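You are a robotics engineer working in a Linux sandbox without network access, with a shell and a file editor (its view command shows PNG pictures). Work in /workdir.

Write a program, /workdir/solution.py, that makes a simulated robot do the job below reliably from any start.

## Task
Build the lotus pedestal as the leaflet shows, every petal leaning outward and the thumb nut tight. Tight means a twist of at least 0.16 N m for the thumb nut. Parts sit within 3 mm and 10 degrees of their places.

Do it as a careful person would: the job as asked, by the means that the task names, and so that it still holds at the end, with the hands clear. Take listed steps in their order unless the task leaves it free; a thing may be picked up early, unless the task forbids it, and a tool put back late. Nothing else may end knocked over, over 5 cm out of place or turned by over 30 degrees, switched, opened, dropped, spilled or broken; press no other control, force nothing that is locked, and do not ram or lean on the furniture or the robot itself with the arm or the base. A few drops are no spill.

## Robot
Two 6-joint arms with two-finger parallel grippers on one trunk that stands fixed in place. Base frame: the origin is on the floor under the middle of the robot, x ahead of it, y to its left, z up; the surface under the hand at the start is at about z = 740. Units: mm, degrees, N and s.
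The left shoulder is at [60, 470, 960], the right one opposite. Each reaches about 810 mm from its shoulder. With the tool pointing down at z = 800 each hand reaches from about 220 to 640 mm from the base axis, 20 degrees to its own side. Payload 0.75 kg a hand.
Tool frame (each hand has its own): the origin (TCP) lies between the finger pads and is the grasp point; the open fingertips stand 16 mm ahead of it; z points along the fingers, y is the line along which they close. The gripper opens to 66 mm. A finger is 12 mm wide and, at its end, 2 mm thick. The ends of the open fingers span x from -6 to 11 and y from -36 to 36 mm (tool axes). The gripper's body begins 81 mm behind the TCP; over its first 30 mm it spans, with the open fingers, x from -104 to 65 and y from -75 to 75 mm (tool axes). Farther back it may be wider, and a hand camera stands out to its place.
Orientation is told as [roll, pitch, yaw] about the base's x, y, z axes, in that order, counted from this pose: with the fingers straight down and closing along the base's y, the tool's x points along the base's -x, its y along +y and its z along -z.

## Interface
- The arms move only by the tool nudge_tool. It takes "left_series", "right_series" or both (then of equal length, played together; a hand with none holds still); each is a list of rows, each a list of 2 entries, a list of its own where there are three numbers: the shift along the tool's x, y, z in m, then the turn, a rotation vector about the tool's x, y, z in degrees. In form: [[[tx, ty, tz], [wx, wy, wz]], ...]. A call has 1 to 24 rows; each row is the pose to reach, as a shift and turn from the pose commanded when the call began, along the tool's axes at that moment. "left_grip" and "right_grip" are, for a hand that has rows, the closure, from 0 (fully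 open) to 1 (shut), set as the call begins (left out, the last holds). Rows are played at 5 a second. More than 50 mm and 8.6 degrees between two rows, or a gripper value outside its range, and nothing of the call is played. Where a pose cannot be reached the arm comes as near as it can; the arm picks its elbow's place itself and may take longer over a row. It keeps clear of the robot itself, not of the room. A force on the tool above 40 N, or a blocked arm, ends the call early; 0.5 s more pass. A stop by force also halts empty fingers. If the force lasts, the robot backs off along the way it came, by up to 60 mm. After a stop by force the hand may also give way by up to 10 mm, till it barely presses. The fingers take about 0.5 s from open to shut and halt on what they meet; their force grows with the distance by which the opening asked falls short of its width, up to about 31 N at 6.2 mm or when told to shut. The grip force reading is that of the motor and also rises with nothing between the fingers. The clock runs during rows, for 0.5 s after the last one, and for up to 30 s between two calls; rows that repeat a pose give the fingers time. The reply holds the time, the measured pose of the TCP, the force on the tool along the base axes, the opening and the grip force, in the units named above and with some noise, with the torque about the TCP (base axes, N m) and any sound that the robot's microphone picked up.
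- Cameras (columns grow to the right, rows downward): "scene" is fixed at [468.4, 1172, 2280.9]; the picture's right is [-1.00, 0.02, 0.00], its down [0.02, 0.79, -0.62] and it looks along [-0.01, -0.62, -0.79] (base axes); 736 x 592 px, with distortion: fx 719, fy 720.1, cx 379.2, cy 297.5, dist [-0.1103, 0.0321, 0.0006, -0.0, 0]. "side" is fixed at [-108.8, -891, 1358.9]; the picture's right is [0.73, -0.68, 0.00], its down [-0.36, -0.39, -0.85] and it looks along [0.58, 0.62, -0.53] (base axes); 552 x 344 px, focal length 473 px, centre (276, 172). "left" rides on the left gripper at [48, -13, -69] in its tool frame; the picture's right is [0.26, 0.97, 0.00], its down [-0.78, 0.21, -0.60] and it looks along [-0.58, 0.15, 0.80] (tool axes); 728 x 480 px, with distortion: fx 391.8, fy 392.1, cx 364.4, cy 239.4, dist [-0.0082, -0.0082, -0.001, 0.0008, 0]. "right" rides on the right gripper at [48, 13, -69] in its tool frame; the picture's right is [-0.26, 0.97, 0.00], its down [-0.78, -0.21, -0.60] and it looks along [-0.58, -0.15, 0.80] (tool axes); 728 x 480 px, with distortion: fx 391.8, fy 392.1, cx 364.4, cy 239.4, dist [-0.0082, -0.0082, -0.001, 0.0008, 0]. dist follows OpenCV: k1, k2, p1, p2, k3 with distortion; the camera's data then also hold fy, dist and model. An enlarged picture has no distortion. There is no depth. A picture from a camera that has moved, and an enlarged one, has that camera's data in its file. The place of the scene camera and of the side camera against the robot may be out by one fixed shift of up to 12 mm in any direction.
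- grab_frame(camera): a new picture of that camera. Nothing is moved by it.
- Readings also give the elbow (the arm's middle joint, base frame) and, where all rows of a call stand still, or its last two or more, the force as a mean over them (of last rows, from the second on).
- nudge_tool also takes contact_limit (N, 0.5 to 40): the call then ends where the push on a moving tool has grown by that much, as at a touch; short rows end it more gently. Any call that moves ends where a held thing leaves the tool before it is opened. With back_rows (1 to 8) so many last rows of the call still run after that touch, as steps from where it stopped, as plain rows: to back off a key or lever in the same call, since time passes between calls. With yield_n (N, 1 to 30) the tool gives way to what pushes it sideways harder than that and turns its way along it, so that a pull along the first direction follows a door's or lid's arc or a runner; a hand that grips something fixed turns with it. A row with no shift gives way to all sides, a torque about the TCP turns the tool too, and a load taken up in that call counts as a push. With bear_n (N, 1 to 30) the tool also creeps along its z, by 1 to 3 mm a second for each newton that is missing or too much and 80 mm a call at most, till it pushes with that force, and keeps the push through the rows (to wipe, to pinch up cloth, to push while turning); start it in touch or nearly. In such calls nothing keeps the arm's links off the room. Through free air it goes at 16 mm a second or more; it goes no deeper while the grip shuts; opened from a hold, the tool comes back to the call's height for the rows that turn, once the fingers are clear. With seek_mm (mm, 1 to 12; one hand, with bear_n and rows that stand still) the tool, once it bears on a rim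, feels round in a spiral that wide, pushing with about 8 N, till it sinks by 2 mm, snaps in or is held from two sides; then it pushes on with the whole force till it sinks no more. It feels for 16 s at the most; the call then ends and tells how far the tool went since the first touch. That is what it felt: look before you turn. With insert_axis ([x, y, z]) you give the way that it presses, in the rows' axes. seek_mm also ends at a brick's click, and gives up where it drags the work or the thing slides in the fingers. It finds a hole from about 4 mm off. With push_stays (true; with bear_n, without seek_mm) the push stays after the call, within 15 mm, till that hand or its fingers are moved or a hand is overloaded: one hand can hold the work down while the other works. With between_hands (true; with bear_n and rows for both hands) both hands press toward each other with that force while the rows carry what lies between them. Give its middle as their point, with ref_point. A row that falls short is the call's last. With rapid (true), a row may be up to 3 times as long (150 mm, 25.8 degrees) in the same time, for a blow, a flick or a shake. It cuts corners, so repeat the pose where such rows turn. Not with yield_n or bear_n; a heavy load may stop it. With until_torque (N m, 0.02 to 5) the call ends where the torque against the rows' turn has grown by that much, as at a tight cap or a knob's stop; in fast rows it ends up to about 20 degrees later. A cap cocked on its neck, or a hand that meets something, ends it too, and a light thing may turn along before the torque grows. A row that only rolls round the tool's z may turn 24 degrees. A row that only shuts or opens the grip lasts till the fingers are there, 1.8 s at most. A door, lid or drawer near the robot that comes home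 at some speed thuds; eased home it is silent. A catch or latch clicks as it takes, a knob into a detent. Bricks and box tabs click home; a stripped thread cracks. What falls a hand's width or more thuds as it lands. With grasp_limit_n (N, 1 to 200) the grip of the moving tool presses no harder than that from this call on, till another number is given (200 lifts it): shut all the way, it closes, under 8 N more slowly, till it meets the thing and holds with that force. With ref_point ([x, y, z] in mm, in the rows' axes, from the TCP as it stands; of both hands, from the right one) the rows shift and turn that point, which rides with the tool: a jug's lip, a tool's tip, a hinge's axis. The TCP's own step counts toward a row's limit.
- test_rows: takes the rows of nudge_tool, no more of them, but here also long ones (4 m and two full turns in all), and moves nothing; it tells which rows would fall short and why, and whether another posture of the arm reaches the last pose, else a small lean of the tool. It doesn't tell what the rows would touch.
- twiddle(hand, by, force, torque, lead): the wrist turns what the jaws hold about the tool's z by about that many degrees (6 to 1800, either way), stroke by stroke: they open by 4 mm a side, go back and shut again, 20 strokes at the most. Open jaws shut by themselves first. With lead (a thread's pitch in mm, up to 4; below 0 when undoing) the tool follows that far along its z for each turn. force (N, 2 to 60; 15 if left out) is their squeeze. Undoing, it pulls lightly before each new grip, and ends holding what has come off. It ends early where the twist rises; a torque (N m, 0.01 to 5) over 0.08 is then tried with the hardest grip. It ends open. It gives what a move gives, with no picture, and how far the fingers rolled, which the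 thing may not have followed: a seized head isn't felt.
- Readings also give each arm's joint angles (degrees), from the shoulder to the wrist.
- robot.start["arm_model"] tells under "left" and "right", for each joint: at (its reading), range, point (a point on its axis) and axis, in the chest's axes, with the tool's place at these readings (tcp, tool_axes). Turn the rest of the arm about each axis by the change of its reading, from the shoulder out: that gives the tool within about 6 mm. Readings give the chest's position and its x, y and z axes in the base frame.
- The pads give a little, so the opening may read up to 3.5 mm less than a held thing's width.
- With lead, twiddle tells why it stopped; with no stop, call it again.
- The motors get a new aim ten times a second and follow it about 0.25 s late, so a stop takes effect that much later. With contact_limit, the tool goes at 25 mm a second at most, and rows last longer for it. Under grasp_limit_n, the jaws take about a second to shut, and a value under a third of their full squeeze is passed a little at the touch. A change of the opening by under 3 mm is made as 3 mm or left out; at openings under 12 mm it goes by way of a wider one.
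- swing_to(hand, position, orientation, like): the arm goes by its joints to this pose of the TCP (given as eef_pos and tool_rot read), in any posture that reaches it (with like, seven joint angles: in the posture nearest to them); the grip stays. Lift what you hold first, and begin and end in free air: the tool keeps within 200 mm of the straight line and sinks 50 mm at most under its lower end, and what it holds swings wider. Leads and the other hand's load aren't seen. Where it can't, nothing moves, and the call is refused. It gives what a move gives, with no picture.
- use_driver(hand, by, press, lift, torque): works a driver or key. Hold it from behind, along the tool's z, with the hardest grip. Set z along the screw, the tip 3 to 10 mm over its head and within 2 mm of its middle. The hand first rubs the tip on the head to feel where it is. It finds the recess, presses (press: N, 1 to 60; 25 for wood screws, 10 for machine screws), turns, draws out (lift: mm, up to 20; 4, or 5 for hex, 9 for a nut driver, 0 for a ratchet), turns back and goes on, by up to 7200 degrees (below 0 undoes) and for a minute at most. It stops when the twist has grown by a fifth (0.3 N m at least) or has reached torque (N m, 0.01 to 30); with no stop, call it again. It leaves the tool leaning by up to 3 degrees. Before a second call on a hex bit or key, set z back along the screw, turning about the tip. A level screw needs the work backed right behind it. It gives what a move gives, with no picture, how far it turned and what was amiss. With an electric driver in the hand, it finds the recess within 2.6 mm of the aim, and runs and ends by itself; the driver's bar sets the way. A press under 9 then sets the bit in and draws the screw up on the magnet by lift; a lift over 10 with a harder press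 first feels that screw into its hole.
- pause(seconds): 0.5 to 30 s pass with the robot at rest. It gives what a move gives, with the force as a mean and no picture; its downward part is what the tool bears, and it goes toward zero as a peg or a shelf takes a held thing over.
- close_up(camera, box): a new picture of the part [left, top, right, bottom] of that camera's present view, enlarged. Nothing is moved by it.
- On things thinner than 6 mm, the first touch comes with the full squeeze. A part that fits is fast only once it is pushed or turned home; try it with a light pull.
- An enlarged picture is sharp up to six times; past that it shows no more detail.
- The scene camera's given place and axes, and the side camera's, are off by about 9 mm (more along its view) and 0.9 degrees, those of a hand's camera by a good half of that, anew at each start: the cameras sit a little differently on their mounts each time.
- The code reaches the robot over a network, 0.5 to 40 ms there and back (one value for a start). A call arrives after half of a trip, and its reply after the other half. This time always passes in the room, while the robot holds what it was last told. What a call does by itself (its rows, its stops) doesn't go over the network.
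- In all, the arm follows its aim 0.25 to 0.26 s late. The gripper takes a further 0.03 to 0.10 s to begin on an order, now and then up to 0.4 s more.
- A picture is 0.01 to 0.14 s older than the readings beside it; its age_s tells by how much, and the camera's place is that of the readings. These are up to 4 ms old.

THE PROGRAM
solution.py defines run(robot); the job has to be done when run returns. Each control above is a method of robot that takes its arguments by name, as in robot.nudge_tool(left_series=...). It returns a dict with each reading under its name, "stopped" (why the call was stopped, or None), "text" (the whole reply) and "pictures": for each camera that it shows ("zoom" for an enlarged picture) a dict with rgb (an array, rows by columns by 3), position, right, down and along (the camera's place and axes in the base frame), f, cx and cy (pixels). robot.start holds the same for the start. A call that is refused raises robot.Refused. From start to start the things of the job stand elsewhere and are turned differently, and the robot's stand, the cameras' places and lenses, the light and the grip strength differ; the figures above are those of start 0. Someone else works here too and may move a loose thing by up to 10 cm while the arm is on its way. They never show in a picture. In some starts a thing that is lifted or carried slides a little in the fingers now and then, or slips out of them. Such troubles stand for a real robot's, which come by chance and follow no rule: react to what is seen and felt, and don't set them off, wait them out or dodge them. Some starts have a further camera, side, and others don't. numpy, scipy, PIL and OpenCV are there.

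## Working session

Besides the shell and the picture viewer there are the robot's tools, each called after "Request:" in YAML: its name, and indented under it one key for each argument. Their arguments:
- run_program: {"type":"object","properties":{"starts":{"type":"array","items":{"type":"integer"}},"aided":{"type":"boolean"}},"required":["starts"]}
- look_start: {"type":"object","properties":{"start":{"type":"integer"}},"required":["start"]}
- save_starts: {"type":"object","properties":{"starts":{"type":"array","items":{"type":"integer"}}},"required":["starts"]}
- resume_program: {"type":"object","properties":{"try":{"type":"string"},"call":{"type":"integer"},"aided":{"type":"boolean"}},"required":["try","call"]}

Start 0 reads:
time_s: 0.0
left_eef_pos: [349.8, 54.4, 963.1]
left_tool_rot: [0.7, 0.4, -0.1]
left_ft_force: [0.1, -0.6, 0.1]
left_moment: [0.01, 0.04, 0.01]
left_width: 66.0
left_grip_force: 0.0
left_joint angles: [55.1, 32.2, 0.0, 61.5, 0.0, 87.1, 55.0]
left_elbow: [180.0, 297.9, 1182.1]
right_eef_pos: [435.3, -291.5, 993.3]
right_tool_rot: [-0.3, 0.6, 0.0]
right_ft_force: [-0.3, 0.3, -0.7]
right_moment: [0.0, 0.0, -0.02]
right_width: 66.0
right_grip_force: 0.0
right_joint angles: [25.4, 12.2, 0.0, 86.9, 0.0, 81.6, 25.3]
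right_elbow: [170.0, -417.9, 1240.8]
chest position: [0.2, 0.2, 960.0]
chest axes: [[1.0, 0.0, 0.0], [0.0, 1.0, 0.0], [0.0, 0.0, 1.0]]
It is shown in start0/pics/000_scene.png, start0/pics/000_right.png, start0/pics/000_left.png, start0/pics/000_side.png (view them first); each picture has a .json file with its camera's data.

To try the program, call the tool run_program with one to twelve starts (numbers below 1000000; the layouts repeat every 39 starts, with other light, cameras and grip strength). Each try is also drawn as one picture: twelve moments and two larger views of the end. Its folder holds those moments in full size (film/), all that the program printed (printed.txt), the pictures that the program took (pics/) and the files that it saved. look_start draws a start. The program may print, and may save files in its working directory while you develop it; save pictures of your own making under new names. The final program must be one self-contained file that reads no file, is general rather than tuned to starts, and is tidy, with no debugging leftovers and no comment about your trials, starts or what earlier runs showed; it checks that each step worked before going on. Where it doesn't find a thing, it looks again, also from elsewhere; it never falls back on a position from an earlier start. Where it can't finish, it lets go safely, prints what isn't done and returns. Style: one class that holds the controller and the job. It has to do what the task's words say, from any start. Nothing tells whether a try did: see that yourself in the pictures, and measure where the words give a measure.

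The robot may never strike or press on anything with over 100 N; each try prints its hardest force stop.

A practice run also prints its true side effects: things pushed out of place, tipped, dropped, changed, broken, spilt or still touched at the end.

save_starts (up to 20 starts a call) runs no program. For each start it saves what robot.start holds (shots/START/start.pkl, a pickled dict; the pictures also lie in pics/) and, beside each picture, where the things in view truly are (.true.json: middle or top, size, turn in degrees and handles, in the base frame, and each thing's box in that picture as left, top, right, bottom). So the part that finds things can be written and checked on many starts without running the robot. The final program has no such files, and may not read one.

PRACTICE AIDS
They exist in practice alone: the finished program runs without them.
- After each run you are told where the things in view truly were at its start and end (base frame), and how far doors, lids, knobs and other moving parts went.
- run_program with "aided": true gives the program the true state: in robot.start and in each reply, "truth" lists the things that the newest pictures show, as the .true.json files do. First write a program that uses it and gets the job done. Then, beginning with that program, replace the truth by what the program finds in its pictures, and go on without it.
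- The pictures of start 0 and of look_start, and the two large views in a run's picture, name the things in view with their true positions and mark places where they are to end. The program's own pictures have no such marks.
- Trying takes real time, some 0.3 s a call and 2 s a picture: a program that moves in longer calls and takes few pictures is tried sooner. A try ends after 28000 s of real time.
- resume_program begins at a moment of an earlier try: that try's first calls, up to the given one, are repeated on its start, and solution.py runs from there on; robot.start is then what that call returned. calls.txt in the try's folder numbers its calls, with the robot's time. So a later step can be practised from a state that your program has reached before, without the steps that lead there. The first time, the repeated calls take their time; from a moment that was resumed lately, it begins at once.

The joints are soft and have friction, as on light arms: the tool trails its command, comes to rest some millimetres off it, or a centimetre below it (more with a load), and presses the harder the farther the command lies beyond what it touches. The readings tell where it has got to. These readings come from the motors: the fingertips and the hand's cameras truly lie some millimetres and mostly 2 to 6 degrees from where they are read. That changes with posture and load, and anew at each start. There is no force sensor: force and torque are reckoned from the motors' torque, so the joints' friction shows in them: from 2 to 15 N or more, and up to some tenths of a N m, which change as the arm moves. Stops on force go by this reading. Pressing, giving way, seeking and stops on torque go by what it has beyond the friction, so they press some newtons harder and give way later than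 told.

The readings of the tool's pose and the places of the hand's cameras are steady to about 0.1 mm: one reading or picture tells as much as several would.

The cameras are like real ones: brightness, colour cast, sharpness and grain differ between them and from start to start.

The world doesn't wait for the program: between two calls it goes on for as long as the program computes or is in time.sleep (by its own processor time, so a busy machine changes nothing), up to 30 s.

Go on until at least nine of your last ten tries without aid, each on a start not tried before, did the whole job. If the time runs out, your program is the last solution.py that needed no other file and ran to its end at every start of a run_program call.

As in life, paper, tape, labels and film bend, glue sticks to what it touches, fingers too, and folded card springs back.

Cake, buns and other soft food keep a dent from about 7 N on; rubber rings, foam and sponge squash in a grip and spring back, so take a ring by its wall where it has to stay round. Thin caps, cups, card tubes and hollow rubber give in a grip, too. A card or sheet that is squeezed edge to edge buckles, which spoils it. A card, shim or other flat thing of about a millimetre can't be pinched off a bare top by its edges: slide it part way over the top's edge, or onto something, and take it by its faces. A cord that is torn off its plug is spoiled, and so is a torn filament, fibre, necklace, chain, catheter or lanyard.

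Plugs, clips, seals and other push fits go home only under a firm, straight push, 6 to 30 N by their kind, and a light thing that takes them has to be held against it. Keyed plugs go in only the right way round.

```bash
cd /workdir; ls -laR . | head -50; for f in start0/pics/*.json; do echo $f; cat $f; echo; done; nproc; free -g; python3 -c "import cv2, scipy, numpy; print(cv2.__version__, scipy.__version__, numpy.__version__)"; pip list 2>/dev/null
```

```text
.:
total 16
drwxr-xr-x  4 agent agent 4096 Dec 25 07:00 .
drwxr-xr-x 22 root  root  4096 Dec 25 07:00 ..
drwxr-xr-x  2 agent agent 4096 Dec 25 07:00 pics
drwxr-xr-x  3 agent agent 4096 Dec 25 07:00 start0

./pics:
total 8
drwxr-xr-x 2 agent agent 4096 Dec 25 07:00 .
drwxr-xr-x 4 agent agent 4096 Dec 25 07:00 ..

./start0:
total 12
drwxr-xr-x 3 agent agent 4096 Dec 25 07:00 .
drwxr-xr-x 4 agent agent 4096 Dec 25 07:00 ..
drwxr-xr-x 2 agent agent 4096 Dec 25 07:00 pics

./start0/pics:
total 1716
drwxr-xr-x 2 agent agent   4096 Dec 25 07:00 .
drwxr-xr-x 3 agent agent   4096 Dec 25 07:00 ..
-rw-r--r-- 1 agent agent    272 Jan  1  1970 000_left.json
-rw-r--r-- 1 agent agent 404534 Jan  1  1970 000_left.png
-rw-r--r-- 1 agent agent    278 Jan  1  1970 000_right.json
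-rw-r--r-- 1 agent agent 466908 Jan  1  1970 000_right.png
-rw-r--r-- 1 agent agent    273 Jan  1  1970 000_scene.json
-rw-r--r-- 1 agent agent 588239 Jan  1  1970 000_scene.png
-rw-r--r-- 1 agent agent    197 Jan  1  1970 000_side.json
-rw-r--r-- 1 agent agent 269292 Jan  1  1970 000_side.png
start0/pics/000_left.json
{"position": [302.7, 41.1, 1031.7], "right": [-0.2545, 0.967, 0.0148], "down": [0.7809, 0.1965, 0.593], "along": [0.5704, 0.1625, -0.8051], "f": 391.8, "cx": 364.4, "cy": 239.4, "fy": 392.1, "dist": [-0.0082, -0.0082, -0.001, 0.0008, 0], "model": "radial", "age_s": 0.075}
start0/pics/000_right.json
{"position": [387.8, -278.4, 1062.0], "right": [0.2553, 0.9668, -0.0066], "down": [0.7821, -0.2025, 0.5893], "along": [0.5684, -0.1557, -0.8079], "f": 391.8, "cx": 364.4, "cy": 239.4, "fy": 392.1, "dist": [-0.0082, -0.0082, -0.001, 0.0008, 0], "model": "radial", "age_s": 0.074}
start0/pics/000_scene.json
{"position": [468.4, 1172.0, 2280.9], "right": [-0.9998, 0.0191, 0.0], "down": [0.0151, 0.7881, -0.6153], "along": [-0.0118, -0.6152, -0.7883], "f": 719.0, "cx": 379.2, "cy": 297.5, "fy": 720.1, "dist": [-0.1103, 0.0321, 0.0006, -0.0, 0], "model": "radial", "age_s": 0.094}
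start0/pics/000_side.json
{"position": [-108.8, -891.0, 1358.9], "right": [0.732, -0.6813, 0.0], "down": [-0.3595, -0.3863, -0.8494], "along": [0.5787, 0.6218, -0.5277], "f": 472.6, "cx": 276.0, "cy": 172.0, "age_s": 0.082}
2
               total        used        free      shared  buff/cache   available
Mem:               3           0           3           0           0           3
Swap:              0           0           0
4.12.0 1.16.1 2.3.5
```

View /workdir/start0/pics/000_scene.png

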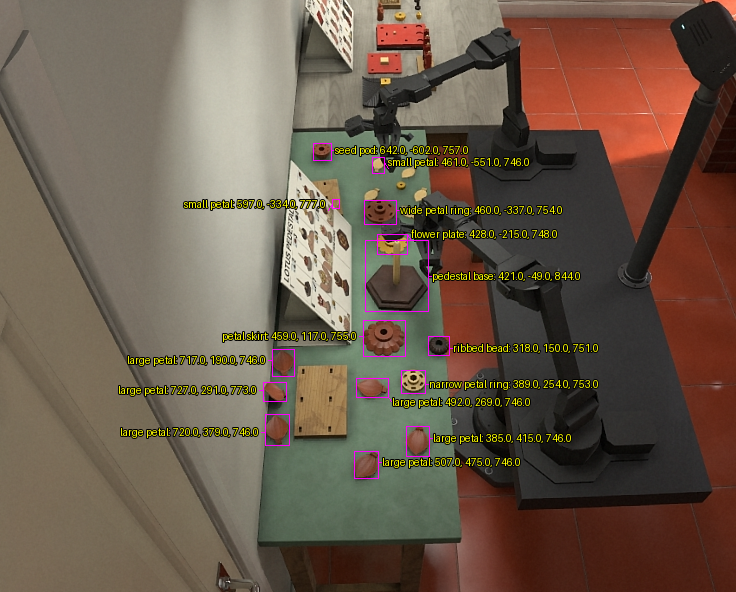

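View /workdir/start0/pics/000_right.png

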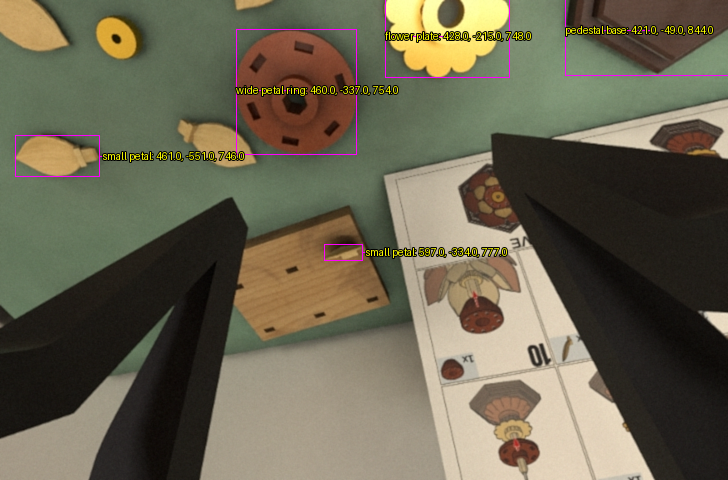

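View /workdir/start0/pics/000_left.png

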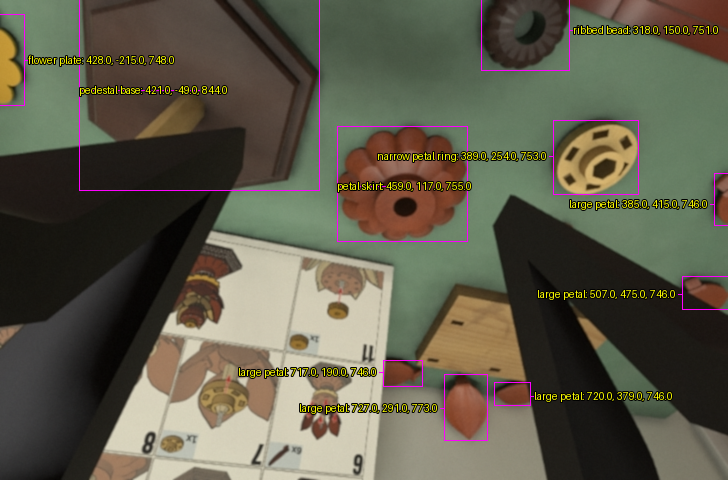

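View /workdir/start0/pics/000_side.png

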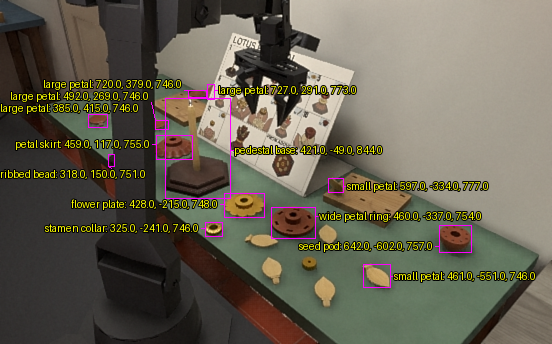

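Request:
save_starts:
  starts: [0,1,2,3,4,5,6,7,8,9,10,11,12,13,14,15,16,17,18,19]

```text
shots/0: start.pkl, pics/000_scene.true.json, pics/000_right.true.json, pics/000_left.true.json, pics/000_side.true.json
shots/1: start.pkl, pics/000_scene.true.json, pics/000_right.true.json, pics/000_left.true.json, pics/000_side.true.json
shots/2: start.pkl, pics/000_scene.true.json, pics/000_right.true.json, pics/000_left.true.json, pics/000_side.true.json
shots/3: start.pkl, pics/000_scene.true.json, pics/000_right.true.json, pics/000_left.true.json, pics/000_side.true.json
shots/4: start.pkl, pics/000_scene.true.json, pics/000_right.true.json, pics/000_left.true.json, pics/000_side.true.json
shots/5: start.pkl, pics/000_scene.true.json, pics/000_right.true.json, pics/000_left.true.json, pics/000_side.true.json
shots/6: start.pkl, pics/000_scene.true.json, pics/000_right.true.json, pics/000_left.true.json, pics/000_side.true.json
shots/7: start.pkl, pics/000_scene.true.json, pics/000_right.true.json, pics/000_left.true.json, pics/000_side.true.json
shots/8: start.pkl, pics/000_scene.true.json, pics/000_right.true.json, pics/000_left.true.json, pics/000_side.true.json
shots/9: start.pkl, pics/000_scene.true.json, pics/000_right.true.json, pics/000_left.true.json, pics/000_side.true.json
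shots/10: start.pkl, pics/000_scene.true.json, pics/000_right.true.json, pics/000_left.true.json, pics/000_side.true.json
shots/11: start.pkl, pics/000_scene.true.json, pics/000_right.true.json, pics/000_left.true.json, pics/000_side.true.json
shots/12: start.pkl, pics/000_scene.true.json, pics/000_right.true.json, pics/000_left.true.json, pics/000_side.true.json
shots/13: start.pkl, pics/000_scene.true.json, pics/000_right.true.json, pics/000_left.true.json, pics/000_side.true.json
shots/14: start.pkl, pics/000_scene.true.json, pics/000_right.true.json, pics/000_left.true.json, pics/000_side.true.json
shots/15: start.pkl, pics/000_scene.true.json, pics/000_right.true.json, pics/000_left.true.json, pics/000_side.true.json
shots/16: start.pkl, pics/000_scene.true.json, pics/000_right.true.json, pics/000_left.true.json, pics/000_side.true.json
shots/17: start.pkl, pics/000_scene.true.json, pics/000_right.true.json, pics/000_left.true.json, pics/000_side.true.json
shots/18: start.pkl, pics/000_scene.true.json, pics/000_right.true.json, pics/000_left.true.json, pics/000_side.true.json
shots/19: start.pkl, pics/000_scene.true.json, pics/000_right.true.json, pics/000_left.true.json, pics/000_side.true.json
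```

```bash
cd /workdir; ls -R shots/0; cat shots/0/pics/000_scene.true.json; echo; python3 -c "
import pickle
d=pickle.load(open('shots/0/start.pkl','rb'))
for k,v in d.items():
    if k=='pictures':
        for c,p in v.items(): print(c,{a:(b.shape if hasattr(b,'shape') and a=='rgb' else b) for a,b in p.items()})
    else: print(k,':',v)
"
```

```text
shots/0:
pics
start.pkl

shots/0/pics:
000_left.json
000_left.png
000_left.true.json
000_right.json
000_right.png
000_right.true.json
000_scene.json
000_scene.png
000_scene.true.json
000_side.json
000_side.png
000_side.true.json
{"time_s": 0.0, "things": [{"name": "pedestal base", "centre": [421.0, -49.0, 844.0], "size": [149.0, 172.0, 209.0], "yaw": 85.0, "tilt": 0, "foot_top_z": [740.0, 949.0], "box": [365, 240, 428, 311]}, {"name": "petal skirt", "centre": [459.0, 117.0, 755.0], "size": [112.0, 112.0, 30.0], "yaw": -80.0, "tilt": 0, "foot_top_z": [740.0, 770.0], "box": [363, 320, 405, 356]}, {"name": "ribbed bead", "centre": [318.0, 150.0, 751.0], "size": [54.0, 54.0, 22.0], "yaw": -112.0, "tilt": 0, "foot_top_z": [740.0, 762.0], "box": [428, 336, 449, 355]}, {"name": "flower plate", "centre": [428.0, -215.0, 748.0], "size": [90.0, 90.0, 17.0], "yaw": -106.0, "tilt": 0, "foot_top_z": [740.0, 757.0], "box": [377, 234, 407, 254]}, {"name": "wide petal ring", "centre": [460.0, -337.0, 754.0], "size": [92.0, 92.0, 28.0], "yaw": 94.0, "tilt": 0, "foot_top_z": [740.0, 768.0], "box": [364, 200, 396, 224]}, {"name": "narrow petal ring", "centre": [389.0, 254.0, 753.0], "size": [60.0, 60.0, 26.0], "yaw": 179.0, "tilt": 0, "foot_top_z": [740.0, 766.0], "box": [401, 370, 425, 393]}, {"name": "stamen collar", "centre": [325.0, -241.0, 746.0], "size": [34.0, 34.0, 12.0], "yaw": -163.0, "tilt": 0, "foot_top_z": [740.0, 752.0]}, {"name":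 "seed pod", "centre": [642.0, -602.0, 757.0], "size": [58.0, 58.0, 33.0], "yaw": -84.0, "tilt": 0, "foot_top_z": [740.0, 773.0], "box": [313, 143, 331, 160]}, {"name": "large petal", "centre": [717.0, 190.0, 746.0], "size": [43.0, 55.0, 68.0], "yaw": -80.0, "tilt": 56, "foot_top_z": [710.0, 783.0], "box": [272, 349, 294, 376]}, {"name": "large petal", "centre": [727.0, 291.0, 773.0], "size": [43.0, 55.0, 68.0], "yaw": 22.0, "tilt": 5, "foot_top_z": [737.0, 809.0], "box": [263, 382, 286, 401]}, {"name": "large petal", "centre": [385.0, 415.0, 746.0], "size": [43.0, 55.0, 68.0], "yaw": 79.0, "tilt": 56, "foot_top_z": [710.0, 783.0], "box": [406, 426, 429, 456]}, {"name": "large petal", "centre": [492.0, 269.0, 746.0], "size": [43.0, 55.0, 68.0], "yaw": -12.0, "tilt": 56, "foot_top_z": [710.0, 783.0], "box": [356, 378, 388, 397]}, {"name": "large petal", "centre": [720.0, 379.0, 746.0], "size": [43.0, 55.0, 68.0], "yaw": -79.0, "tilt": 56, "foot_top_z": [710.0, 783.0], "box": [265, 414, 289, 445]}, {"name": "large petal", "centre": [507.0, 475.0, 746.0], "size": [43.0, 55.0, 68.0], "yaw": 54.0, "tilt": 56, "foot_top_z": [710.0, 783.0], "box": [354, 451, 378, 478]}, {"name": "small petal", "centre": [597.0, -334.0, 777.0], "size": [34.0, 36.0, 60.0], "yaw": -172.0, "tilt": 5, "foot_top_z": [745.0, 808.0], "box": [332, 199, 339, 208]}, {"name": "small petal", "centre": [461.0, -551.0, 746.0], "size": [34.0, 36.0, 60.0], "yaw": -101.0, "tilt": 60, "foot_top_z": [716.0, 775.0], "box": [372, 157, 384, 173]}]}
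stopped : None
text : time_s: 0.0
left_eef_pos: [349.8, 54.4, 963.1]
left_tool_rot: [0.7, 0.4, -0.1]
left_ft_force: [0.1, -0.6, 0.1]
left_moment: [0.01, 0.04, 0.01]
left_width: 66.0
left_grip_force: 0.0
left_joint angles: [55.1, 32.2, 0.0, 61.5, 0.0, 87.1, 55.0]
left_elbow: [180.0, 297.9, 1182.1]
right_eef_pos: [435.3, -291.5, 993.3]
right_tool_rot: [-0.3, 0.6, 0.0]
right_ft_force: [-0.3, 0.3, -0.7]
right_moment: [0.0, 0.0, -0.02]
right_width: 66.0
right_grip_force: 0.0
right_joint angles: [25.4, 12.2, 0.0, 86.9, 0.0, 81.6, 25.3]
right_elbow: [170.0, -417.9, 1240.8]
chest position: [0.2, 0.2, 960.0]
chest axes: [[1.0, 0.0, 0.0], [0.0, 1.0, 0.0], [0.0, 0.0, 1.0]]
time_s : 0.0
left_eef_pos : [349.8, 54.4, 963.1]
left_tool_rot : [0.7, 0.4, -0.1]
left_ft_force : [0.1, -0.6, 0.1]
left_moment : [0.01, 0.04, 0.01]
left_width : 66.0
left_grip_force : 0.0
left_joint angles : [55.1, 32.2, 0.0, 61.5, 0.0, 87.1, 55.0]
left_elbow : [180.0, 297.9, 1182.1]
right_eef_pos : [435.3, -291.5, 993.3]
right_tool_rot : [-0.3, 0.6, 0.0]
right_ft_force : [-0.3, 0.3, -0.7]
right_moment : [0.0, 0.0, -0.02]
right_width : 66.0
right_grip_force : 0.0
right_joint angles : [25.4, 12.2, 0.0, 86.9, 0.0, 81.6, 25.3]
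right_elbow : [170.0, -417.9, 1240.8]
chest position : [0.2, 0.2, 960.0]
chest axes : [[1.0, 0.0, 0.0], [0.0, 1.0, 0.0], [0.0, 0.0, 1.0]]
scene {'position': array([ 468.4, 1172. , 2280.9]), 'right': array([-0.9998,  0.0191,  0.    ]), 'down': array([ 0.0151,  0.7881, -0.6153]), 'along': array([-0.0118, -0.6152, -0.7883]), 'f': 719.0, 'cx': 379.2, 'cy': 297.5, 'fy': 720.1, 'dist': array([-0.1103,  0.0321,  0.0006, -0.    ,  0.    ]), 'model': 'radial', 'age_s': 0.094, 'rgb': (592, 736, 3)}
right {'position': array([ 387.8, -278.4, 1062. ]), 'right': array([ 0.2553,  0.9668, -0.0066]), 'down': array([ 0.7821, -0.2025,  0.5893]), 'along': array([ 0.5684, -0.1557, -0.8079]), 'f': 391.8, 'cx': 364.4, 'cy': 239.4, 'fy': 392.1, 'dist': array([-0.0082, -0.0082, -0.001 ,  0.0008,  0.    ]), 'model': 'radial', 'age_s': 0.074, 'rgb': (480, 728, 3)}
left {'position': array([ 302.7,   41.1, 1031.7]), 'right': array([-0.2545,  0.967 ,  0.0148]), 'down': array([0.7809, 0.1965, 0.593 ]), 'along': array([ 0.5704,  0.1625, -0.8051]), 'f': 391.8, 'cx': 364.4, 'cy': 239.4, 'fy': 392.1, 'dist': array([-0.0082, -0.0082, -0.001 ,  0.0008,  0.    ]), 'model': 'radial', 'age_s': 0.075, 'rgb': (480, 728, 3)}
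side {'position': array([-108.8, -891. , 1358.9]), 'right': array([ 0.732 , -0.6813,  0.    ]), 'down': array([-0.3595, -0.3863, -0.8494]), 'along': array([ 0.5787,  0.6218, -0.5277]), 'f': 472.6, 'cx': 276.0, 'cy': 172.0, 'age_s': 0.082, 'rgb': (344, 552, 3)}
arm_model : {'left': {'at': [55.11, 32.18, 0.0, 61.51, 0.02, 87.14, 54.98], 'range': [[-175.0, 175.0], [-104.0, 70.0], [0.0, 0.0], [2.0, 178.0], [-175.0, 175.0], [-105.0, 126.0], [-175.0, 175.0]], 'point': [[60.0, 470.0, -48.0], [60.0, 470.0, 0.0], [60.0, 470.0, 0.0], [180.2, 297.6, 222.2], [294.4, 133.9, 209.4], [351.5, 52.1, 202.9], [350.6, 53.3, 98.2]], 'axis': [[0.0, 0.0, -1.0], [0.8202, 0.572, 0.0], [0.0, 0.0, 0.0], [0.8202, 0.572, 0.0], [-0.5708, 0.8186, 0.0643], [0.8202, 0.572, -0.0004], [0.0085, -0.0115, 0.9999]], 'slides': [False, False, False, False, False, False, False], 'tcp': [349.8, 54.4, 3.2], 'tool_axes': [[-1.0, 0.0014, 0.0078], [0.0015, 0.9999, 0.0115], [-0.0077, 0.0115, -0.9999]]}, 'right': {'at': [25.42, 12.23, 0.0, 86.88, 0.0, 81.58, 25.35], 'range': [[-175.0, 175.0], [-104.0, 70.0], [0.0, 0.0], [2.0, 178.0], [-175.0, 175.0], [-105.0, 126.0], [-175.0, 175.0]], 'point': [[60.0, -470.0, -48.1], [60.0, -470.0, 0.0], [60.0, -470.0, 0.0], [170.0, -417.7, 280.6], [348.3, -333.0, 248.9], [437.5, -290.6, 233.1], [436.4, -291.2, 128.3]], 'axis': [[0.0, 0.0, 1.0], [-0.4292, 0.9032, 0.0], [0.0, 0.0, 0.0], [-0.4292, 0.9032, 0.0], [0.8918, 0.4238, -0.1584], [-0.4292, 0.9032, 0.0001], [-0.0109, -0.0051, -0.9999]], 'slides': [False, False, False, False, False, False, False], 'tcp': [435.4, -291.6, 33.3], 'tool_axes': [[-0.9999, -0.0003, 0.0101], [-0.0004, 1.0, -0.0051], [-0.0101, -0.0051, -0.9999]]}}
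```

Request:
save_starts:
  starts: [20,21,22,23,24,25,26,27,28,29,30,31,32,33,34,35,36,37,38]

```text
shots/20: start.pkl, pics/000_scene.true.json, pics/000_right.true.json, pics/000_left.true.json, pics/000_side.true.json
shots/21: start.pkl, pics/000_scene.true.json, pics/000_right.true.json, pics/000_left.true.json, pics/000_side.true.json
shots/22: start.pkl, pics/000_scene.true.json, pics/000_right.true.json, pics/000_left.true.json, pics/000_side.true.json
shots/23: start.pkl, pics/000_scene.true.json, pics/000_right.true.json, pics/000_left.true.json, pics/000_side.true.json
shots/24: start.pkl, pics/000_scene.true.json, pics/000_right.true.json, pics/000_left.true.json, pics/000_side.true.json
shots/25: start.pkl, pics/000_scene.true.json, pics/000_right.true.json, pics/000_left.true.json, pics/000_side.true.json
shots/26: start.pkl, pics/000_scene.true.json, pics/000_right.true.json, pics/000_left.true.json, pics/000_side.true.json
shots/27: start.pkl, pics/000_scene.true.json, pics/000_right.true.json, pics/000_left.true.json, pics/000_side.true.json
shots/28: start.pkl, pics/000_scene.true.json, pics/000_right.true.json, pics/000_left.true.json, pics/000_side.true.json
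shots/29: start.pkl, pics/000_scene.true.json, pics/000_right.true.json, pics/000_left.true.json, pics/000_side.true.json
shots/30: start.pkl, pics/000_scene.true.json, pics/000_right.true.json, pics/000_left.true.json, pics/000_side.true.json
shots/31: start.pkl, pics/000_scene.true.json, pics/000_right.true.json, pics/000_left.true.json, pics/000_side.true.json
shots/32: start.pkl, pics/000_scene.true.json, pics/000_right.true.json, pics/000_left.true.json, pics/000_side.true.json
shots/33: start.pkl, pics/000_scene.true.json, pics/000_right.true.json, pics/000_left.true.json, pics/000_side.true.json
shots/34: start.pkl, pics/000_scene.true.json, pics/000_right.true.json, pics/000_left.true.json, pics/000_side.true.json
shots/35: start.pkl, pics/000_scene.true.json, pics/000_right.true.json, pics/000_left.true.json, pics/000_side.true.json
shots/36: start.pkl, pics/000_scene.true.json, pics/000_right.true.json, pics/000_left.true.json, pics/000_side.true.json
shots/37: start.pkl, pics/000_scene.true.json, pics/000_right.true.json, pics/000_left.true.json, pics/000_side.true.json
shots/38: start.pkl, pics/000_scene.true.json, pics/000_right.true.json, pics/000_left.true.json, pics/000_side.true.json
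```

```bash
cd /workdir; mkdir -p w; cat > w/lib.py <<'E'
import pickle, json, numpy as np, cv2
def load(s): return pickle.load(open(f'/workdir/shots/{s}/start.pkl','rb'))
def truth(s):
    out={}
    for c in ['scene','left','right','side']:
        try: t=json.load(open(f'/workdir/shots/{s}/pics/000_{c}.true.json'))
        except: continue
        for th in t['things']:
            out[(th['name'],tuple(th['centre']))]=th
    return list(out.values())
def save(p,rgb): cv2.imwrite(p,np.ascontiguousarray(rgb[:,:,::-1]))
E
cd w; python3 -c "
from lib import *
for b in range(0,39,12):
    ims=[]
    for s in range(b,b+12):
        if s<39:
            im=load(s)['pictures']['scene']['rgb']
            im=cv2.resize(im,(490,394),interpolation=cv2.INTER_AREA).copy()
            cv2.putText(im,str(s),(5,25),0,0.9,(255,255,0),2)
        else: im=np.zeros((394,490,3),np.uint8)
        ims.append(im)
    save(f'm{b}.png',np.vstack([np.hstack(ims[i:i+4]) for i in range(0,12,4)]))
for s in range(39):
    d=load(s); print(s,list(d['pictures']),[p['rgb'].shape[:2] for p in d['pictures'].values()],d['pictures']['scene']['position'],d['left_eef_pos'],d['right_eef_pos'],d['chest position'], len(truth(s)))
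"
```

```text
0 ['scene', 'right', 'left', 'side'] [(592, 736), (480, 728), (480, 728), (344, 552)] [ 468.4 1172.  2280.9] [349.8, 54.4, 963.1] [435.3, -291.5, 993.3] [0.2, 0.2, 960.0] 16
1 ['scene', 'right', 'left', 'side'] [(592, 736), (480, 728), (480, 728), (344, 552)] [ 433.8  609.4 1755. ] [338.0, 104.5, 998.5] [322.6, -144.9, 1054.9] [-0.1, -0.1, 960.1] 16
2 ['scene', 'right', 'left', 'side'] [(592, 736), (480, 728), (480, 728), (344, 552)] [-372.   836.2 2208.1] [338.8, 104.3, 1049.4] [298.1, -191.5, 1095.2] [-0.1, 0.1, 960.1] 16
3 ['scene', 'right', 'left', 'side'] [(592, 736), (480, 728), (480, 728), (344, 552)] [-139.3  664.8 2061.5] [331.5, 123.2, 987.9] [326.4, -136.8, 1006.3] [-0.1, 0.0, 960.0] 16
4 ['scene', 'right', 'left', 'side'] [(592, 736), (480, 728), (480, 728), (344, 552)] [ -94.4  723.7 1968.9] [330.4, 127.6, 991.7] [335.7, -112.5, 989.9] [-0.1, -0.1, 960.1] 16
5 ['scene', 'right', 'left', 'side'] [(592, 736), (480, 728), (480, 728), (344, 552)] [ -53.6 -772.4 1865.8] [364.3, 204.8, 1026.8] [344.8, -79.6, 1001.7] [-0.0, 0.1, 960.0] 16
6 ['scene', 'right', 'left', 'side'] [(592, 736), (480, 728), (480, 728), (344, 552)] [ -587.2 -1038.2  1874.6] [333.7, 117.6, 1009.5] [371.0, -193.8, 1032.6] [0.1, 0.1, 959.9] 16
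7 ['scene', 'right', 'left', 'side'] [(592, 736), (480, 728), (480, 728), (344, 552)] [  569.6 -1202.6  2209.5] [337.7, 106.3, 1043.7] [315.1, -160.3, 1058.7] [-0.1, -0.0, 960.0] 16
8 ['scene', 'right', 'left', 'side'] [(592, 736), (480, 728), (480, 728), (344, 552)] [  334.9 -1404.1  1851.1] [376.1, 182.5, 989.5] [268.9, -107.9, 1070.3] [-0.1, 0.0, 959.9] 16
9 ['scene', 'right', 'left', 'side'] [(592, 736), (480, 728), (480, 728), (344, 552)] [ 614.2 1054.7 1788. ] [335.5, 113.8, 1043.6] [356.8, -218.0, 990.2] [-0.2, 0.0, 960.0] 16
10 ['scene', 'right', 'left', 'side'] [(592, 736), (480, 728), (480, 728), (344, 552)] [ 591.   617.7 1738.6] [273.1, 97.7, 1074.5] [398.4, -217.6, 1014.7] [0.2, 0.0, 959.9] 16
11 ['scene', 'right', 'left', 'side'] [(592, 736), (480, 728), (480, 728), (344, 552)] [-162.9  598.8 2052.4] [343.3, 86.4, 991.2] [323.2, -144.7, 1006.1] [-0.0, -0.0, 959.9] 16
12 ['scene', 'right', 'left', 'side'] [(592, 736), (480, 728), (480, 728), (344, 552)] [ -902.4 -1311.6  2271.2] [339.6, 102.2, 1048.0] [414.8, -270.9, 1020.0] [0.1, 0.0, 960.1] 16
13 ['scene', 'right', 'left', 'side'] [(592, 736), (480, 728), (480, 728), (344, 552)] [ 484.4 -970.2 1888.6] [332.6, 122.0, 998.4] [358.4, -215.3, 991.1] [0.0, -0.0, 959.9] 16
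14 ['scene', 'right', 'left', 'side'] [(592, 736), (480, 728), (480, 728), (344, 552)] [ 107.9 -453.6 1754.1] [331.1, 126.0, 1014.1] [327.3, -136.7, 1053.9] [-0.1, 0.1, 960.0] 16
15 ['scene', 'right', 'left', 'side'] [(592, 736), (480, 728), (480, 728), (344, 552)] [   15.9 -1289.   1594.3] [287.3, 39.8, 1048.7] [361.5, -348.4, 1053.5] [-0.1, -0.0, 960.0] 16
16 ['scene', 'right', 'left', 'side'] [(592, 736), (480, 728), (480, 728), (344, 552)] [ 604.8 -923.4 1919.9] [322.7, 146.8, 1014.8] [332.4, -122.6, 1030.8] [-0.0, 0.2, 960.0] 16
17 ['scene', 'right', 'left', 'side'] [(592, 736), (480, 728), (480, 728), (344, 552)] [  654.4 -1069.1  1717.8] [366.5, 265.4, 997.6] [336.4, -109.8, 1042.0] [0.0, 0.1, 960.0] 16
18 ['scene', 'right', 'left', 'side'] [(592, 736), (480, 728), (480, 728), (344, 552)] [ 466.9 1633.6 1857.2] [295.3, 196.6, 1094.2] [345.8, -73.4, 964.3] [-0.2, -0.1, 960.0] 16
19 ['scene', 'right', 'left', 'side'] [(592, 736), (480, 728), (480, 728), (344, 552)] [  65.  -427.8 1769.7] [371.9, 192.0, 986.4] [371.5, -192.4, 985.9] [0.0, 0.3, 960.1] 16
20 ['scene', 'right', 'left', 'side'] [(592, 736), (480, 728), (480, 728), (344, 552)] [ -164.6 -1180.9  2178.6] [350.4, 50.2, 1008.8] [338.6, -331.0, 1093.6] [0.1, 0.1, 960.0] 16
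21 ['scene', 'right', 'left', 'side'] [(592, 736), (480, 728), (480, 728), (344, 552)] [ 388.1  882.5 1431.8] [351.1, 41.0, 962.1] [343.7, -239.4, 1079.7] [-0.0, 0.0, 959.9] 16
22 ['scene', 'right', 'left', 'side'] [(592, 736), (480, 728), (480, 728), (344, 552)] [ 171.1 1119.4 1740.3] [281.2, 70.3, 1050.3] [355.8, -220.5, 1065.8] [-0.1, 0.0, 960.0] 16
23 ['scene', 'right', 'left', 'side'] [(592, 736), (480, 728), (480, 728), (344, 552)] [-210.6  536.6 2080.1] [348.7, 62.5, 963.0] [461.7, -311.9, 998.1] [-0.0, 0.1, 960.0] 16
24 ['scene', 'right', 'left', 'side'] [(592, 736), (480, 728), (480, 728), (344, 552)] [-305.9  965.  2238.6] [340.0, 99.7, 988.3] [349.3, -230.4, 1090.2] [-0.0, -0.1, 959.7] 16
25 ['scene', 'right', 'left', 'side'] [(592, 736), (480, 728), (480, 728), (344, 552)] [ 486.7 -787.  2026.1] [339.7, 100.0, 1007.9] [303.0, -183.3, 1086.8] [-0.1, -0.1, 960.0] 16
26 ['scene', 'right', 'left', 'side'] [(592, 736), (480, 728), (480, 728), (344, 552)] [ 533.5 -809.5 2067.6] [346.0, 73.5, 963.9] [385.4, -241.9, 990.8] [-0.1, -0.1, 960.2] 16
27 ['scene', 'right', 'left', 'side'] [(592, 736), (480, 728), (480, 728), (344, 552)] [-1.1350e+02  3.0000e-01  1.4838e+03] [331.7, 123.3, 995.4] [268.2, -110.8, 1076.6] [-0.0, 0.0, 960.0] 16
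28 ['scene', 'right', 'left', 'side'] [(592, 736), (480, 728), (480, 728), (344, 552)] [ 482.2 -625.5 1753.7] [334.8, 115.8, 1030.3] [337.7, -107.0, 1006.1] [-0.2, 0.0, 960.1] 16
29 ['scene', 'right', 'left', 'side'] [(592, 736), (480, 728), (480, 728), (344, 552)] [-238.4 -978.5 2229.6] [341.4, 92.9, 995.9] [348.4, -231.6, 1046.8] [0.1, 0.1, 959.9] 16
30 ['scene', 'right', 'left', 'side'] [(592, 736), (480, 728), (480, 728), (344, 552)] [ 299.8 1500.4 1807. ] [352.0, 33.0, 962.1] [351.8, -326.2, 1095.5] [-0.1, -0.0, 959.9] 16
31 ['scene', 'right', 'left', 'side'] [(592, 736), (480, 728), (480, 728), (344, 552)] [ 366.7 -709.3 1641.4] [318.2, 155.9, 1045.8] [279.8, -77.5, 1057.7] [0.0, -0.0, 960.1] 16
32 ['scene', 'right', 'left', 'side'] [(592, 736), (480, 728), (480, 728), (344, 552)] [-114.4   -7.6 1483.1] [348.5, 60.0, 962.3] [339.0, -245.0, 1054.7] [-0.1, -0.1, 960.0] 16
33 ['scene', 'right', 'left', 'side'] [(592, 736), (480, 728), (480, 728), (344, 552)] [ 194.8 -777.4 1463. ] [431.1, 257.8, 997.9] [272.7, -97.5, 1083.4] [-0.0, -0.1, 959.9] 16
34 ['scene', 'right', 'left', 'side'] [(592, 736), (480, 728), (480, 728), (344, 552)] [ 312.8 -815.1 1414.3] [322.4, 147.3, 1029.4] [327.6, -133.4, 1028.4] [-0.1, -0.0, 959.9] 16
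35 ['scene', 'right', 'left', 'side'] [(592, 736), (480, 728), (480, 728), (344, 552)] [ 574.6 -817.2 2018.4] [322.3, 147.5, 1002.8] [276.9, -87.1, 1086.0] [-0.2, 0.1, 960.1] 16
36 ['scene', 'right', 'left', 'side'] [(592, 736), (480, 728), (480, 728), (344, 552)] [ 507.8 -534.8 1798.3] [262.2, 125.0, 1079.3] [334.0, -118.2, 986.7] [-0.1, 0.0, 960.0] 16
37 ['scene', 'right', 'left', 'side'] [(592, 736), (480, 728), (480, 728), (344, 552)] [ 292.3 -743.7 1552.9] [439.1, 291.6, 1030.6] [281.6, -69.6, 1057.2] [-0.1, 0.1, 959.9] 16
38 ['scene', 'right', 'left', 'side'] [(592, 736), (480, 728), (480, 728), (344, 552)] [ -342.2 -1166.4  2111.3] [346.0, 78.2, 1027.6] [363.0, -306.6, 1092.8] [-0.1, 0.0, 960.0] 16
```

View /workdir/w/m0.png

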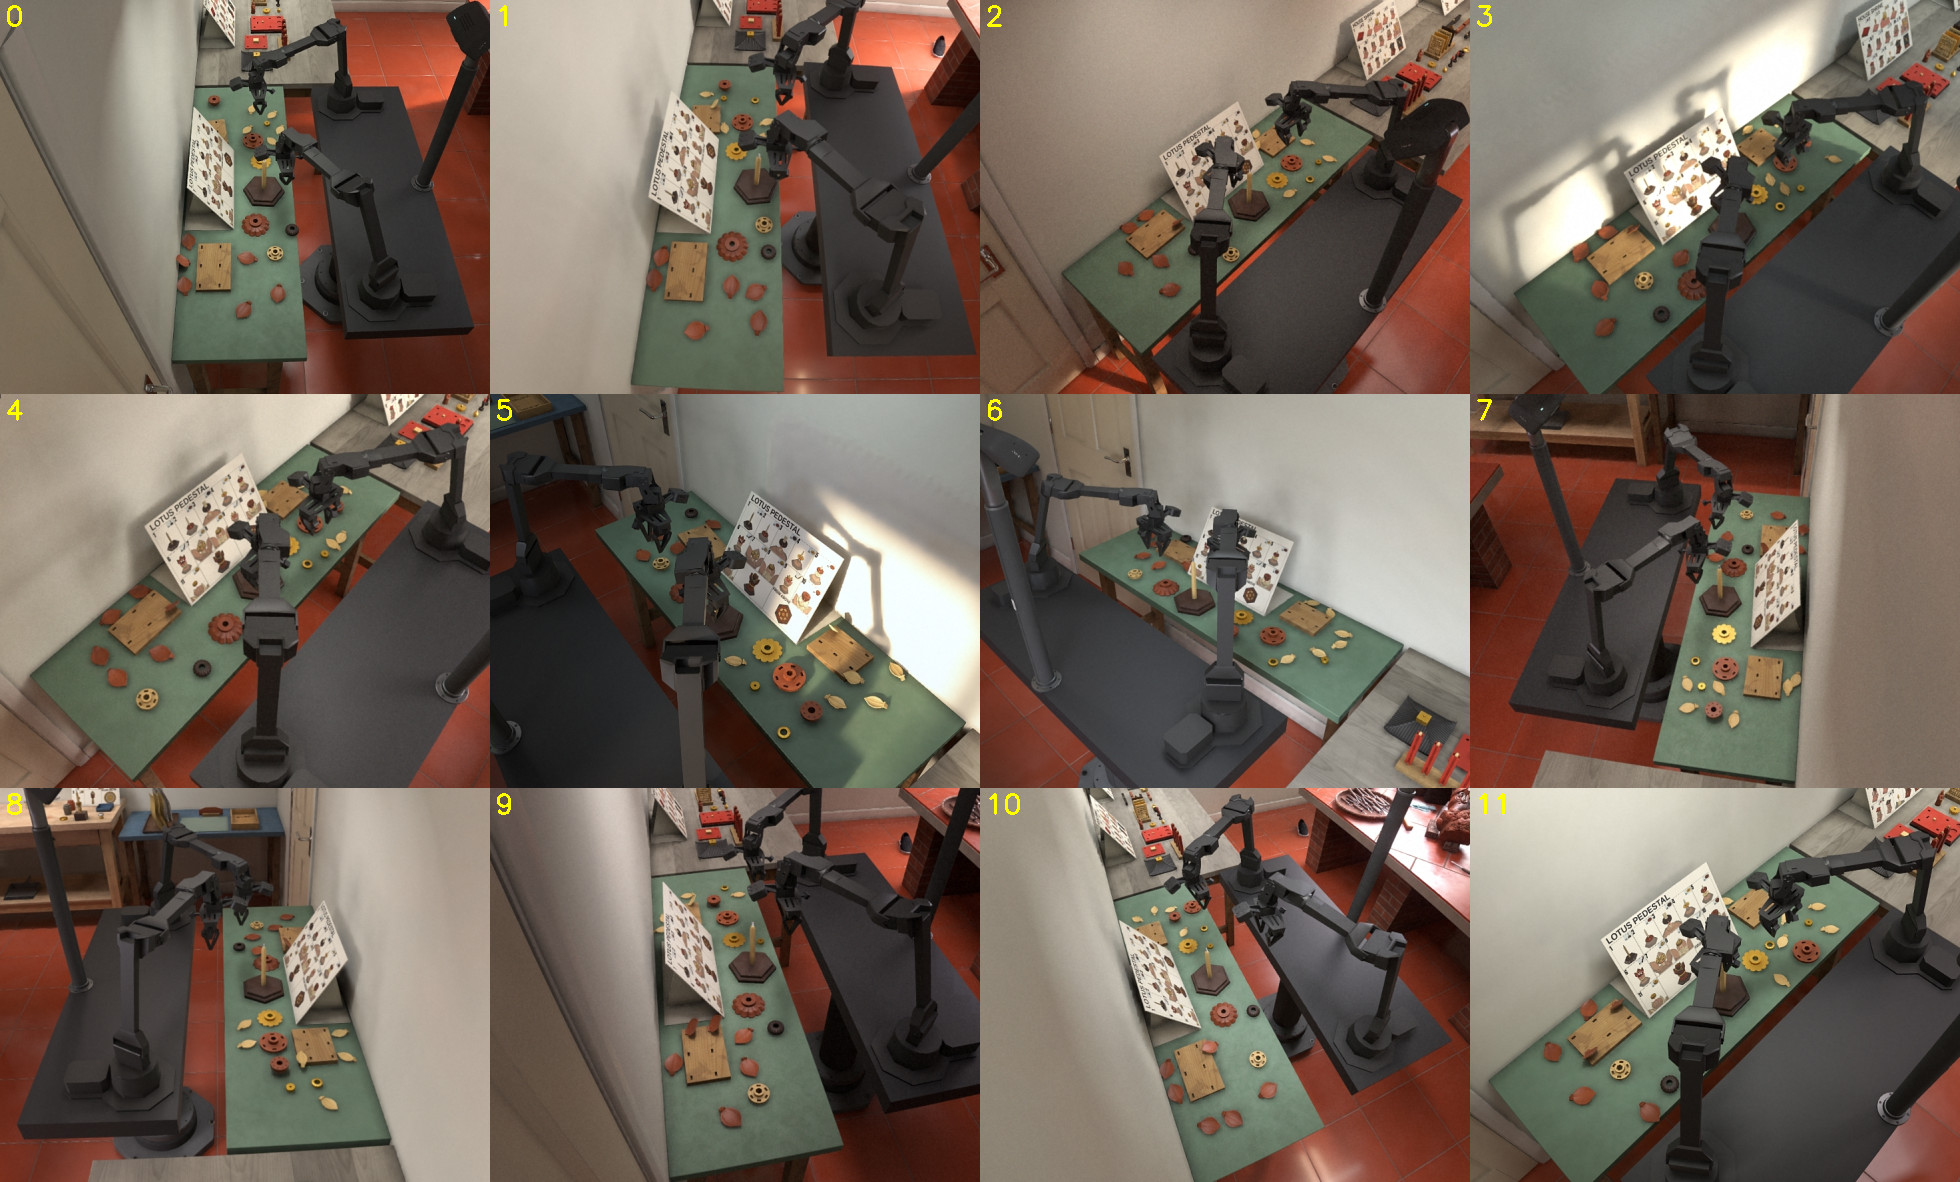

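View /workdir/w/m12.png

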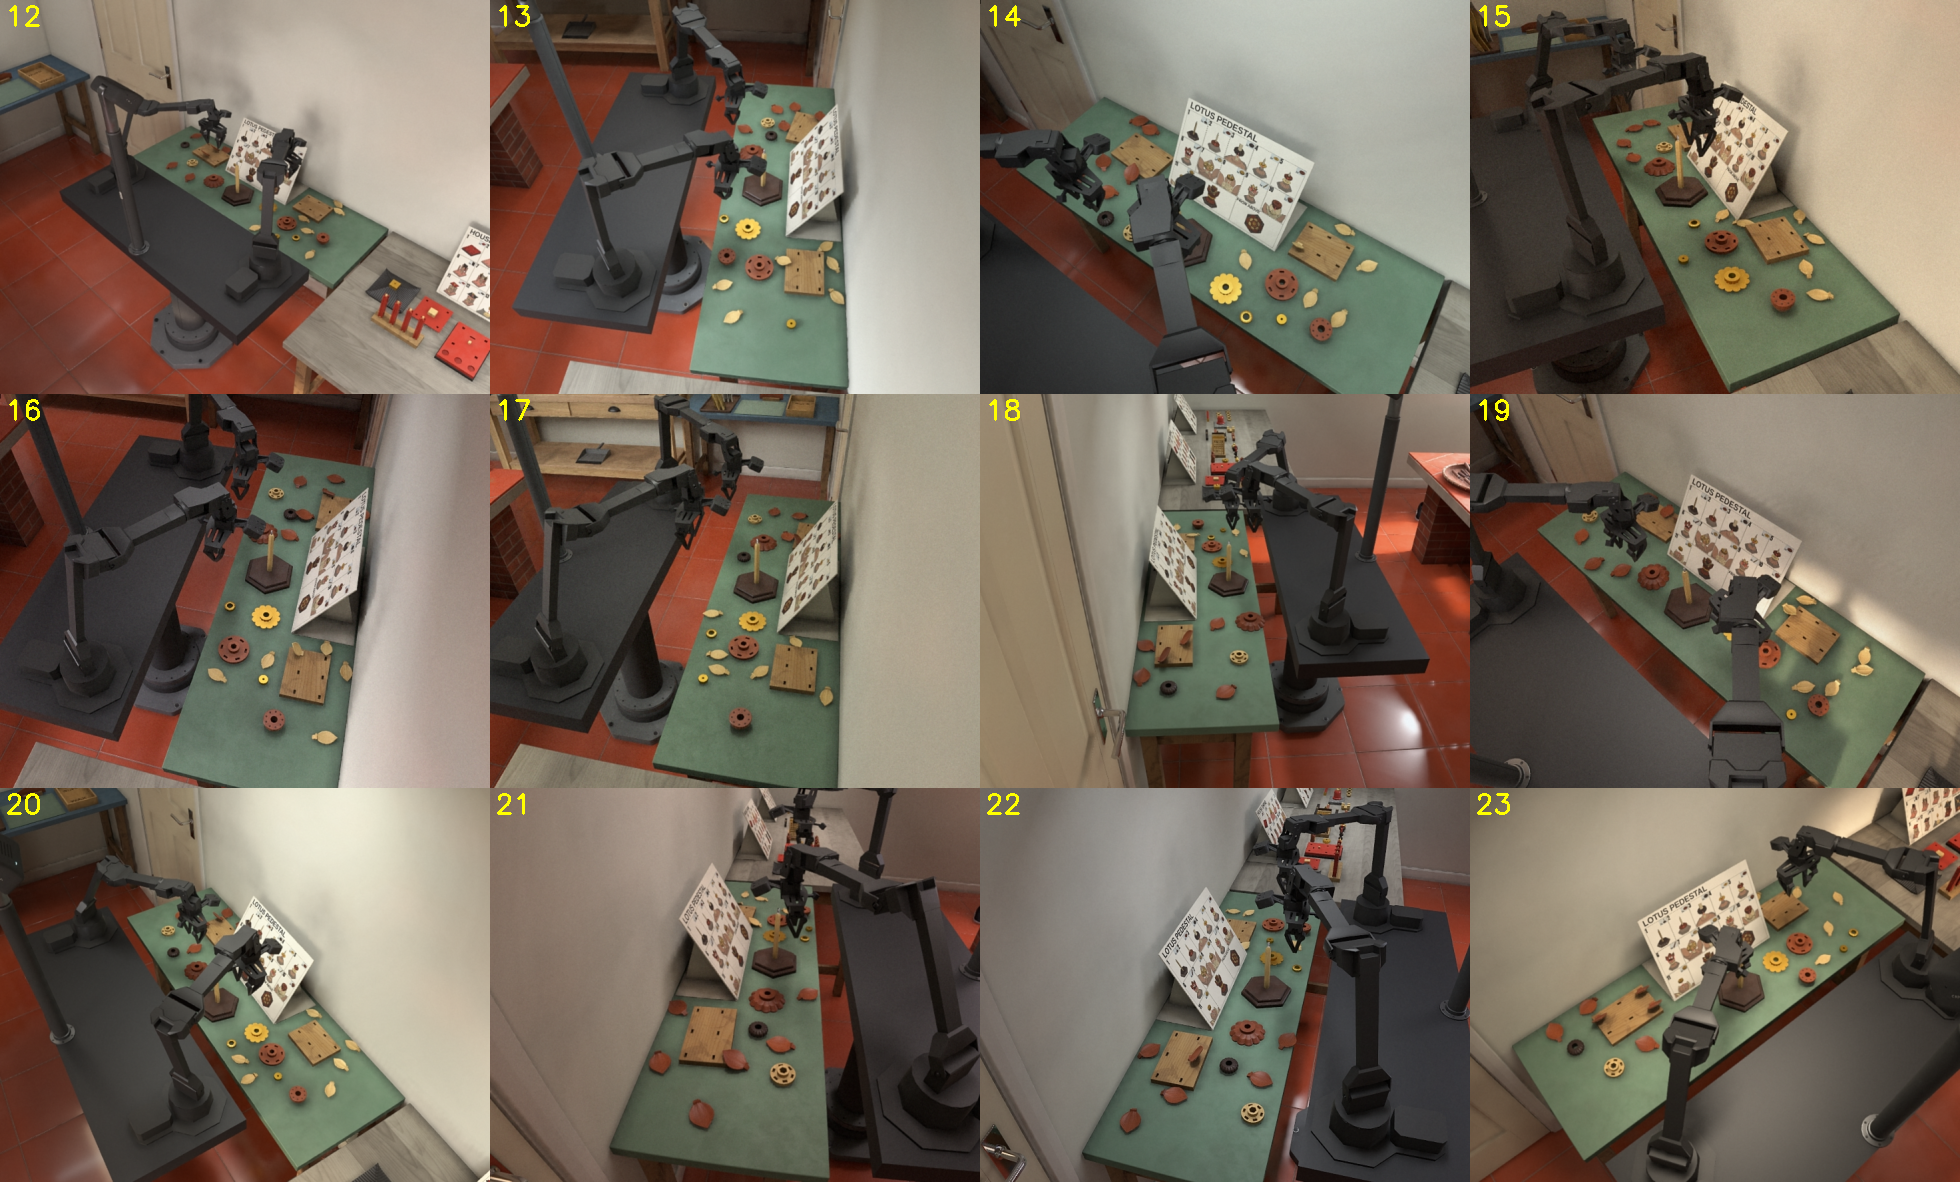

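```bash
cd /workdir; cat > solution.py <<'E'
import numpy as np, cv2
def run(robot):
    print([m for m in dir(robot) if not m.startswith('_')])
    r=robot.close_up(camera='side',box=[195,25,360,200])
    print(r.keys(), r['text'])
    for k,p in r['pictures'].items(): print(k,{a:(b.shape if a=='rgb' else b) for a,b in p.items()})
    r=robot.close_up(camera='scene',box=[220,130,430,330])
    for k,p in r['pictures'].items(): print(k,{a:(b.shape if a=='rgb' else b) for a,b in p.items()})
    r=robot.grab_frame(camera='left')
    print(r.keys(), r['text'])
    r=robot.nudge_tool(left_series=[[[0,0.04*i,0],[0,0,0]] for i in range(1,7)],right_series=[[[0,-0.04*i,0],[0,0,0]] for i in range(1,7)])
    print(r.keys(), r['text'], list(r['pictures']))
    r=robot.close_up(camera='scene',box=[220,130,430,330])
    r=robot.close_up(camera='scene',box=[240,170,330,260])
    r=robot.close_up(camera='scene',box=[310,130,400,220])
    r=robot.close_up(camera='scene',box=[290,220,380,310])
    r=robot.close_up(camera='scene',box=[340,180,430,270])
E
```

```text
(no output)
```

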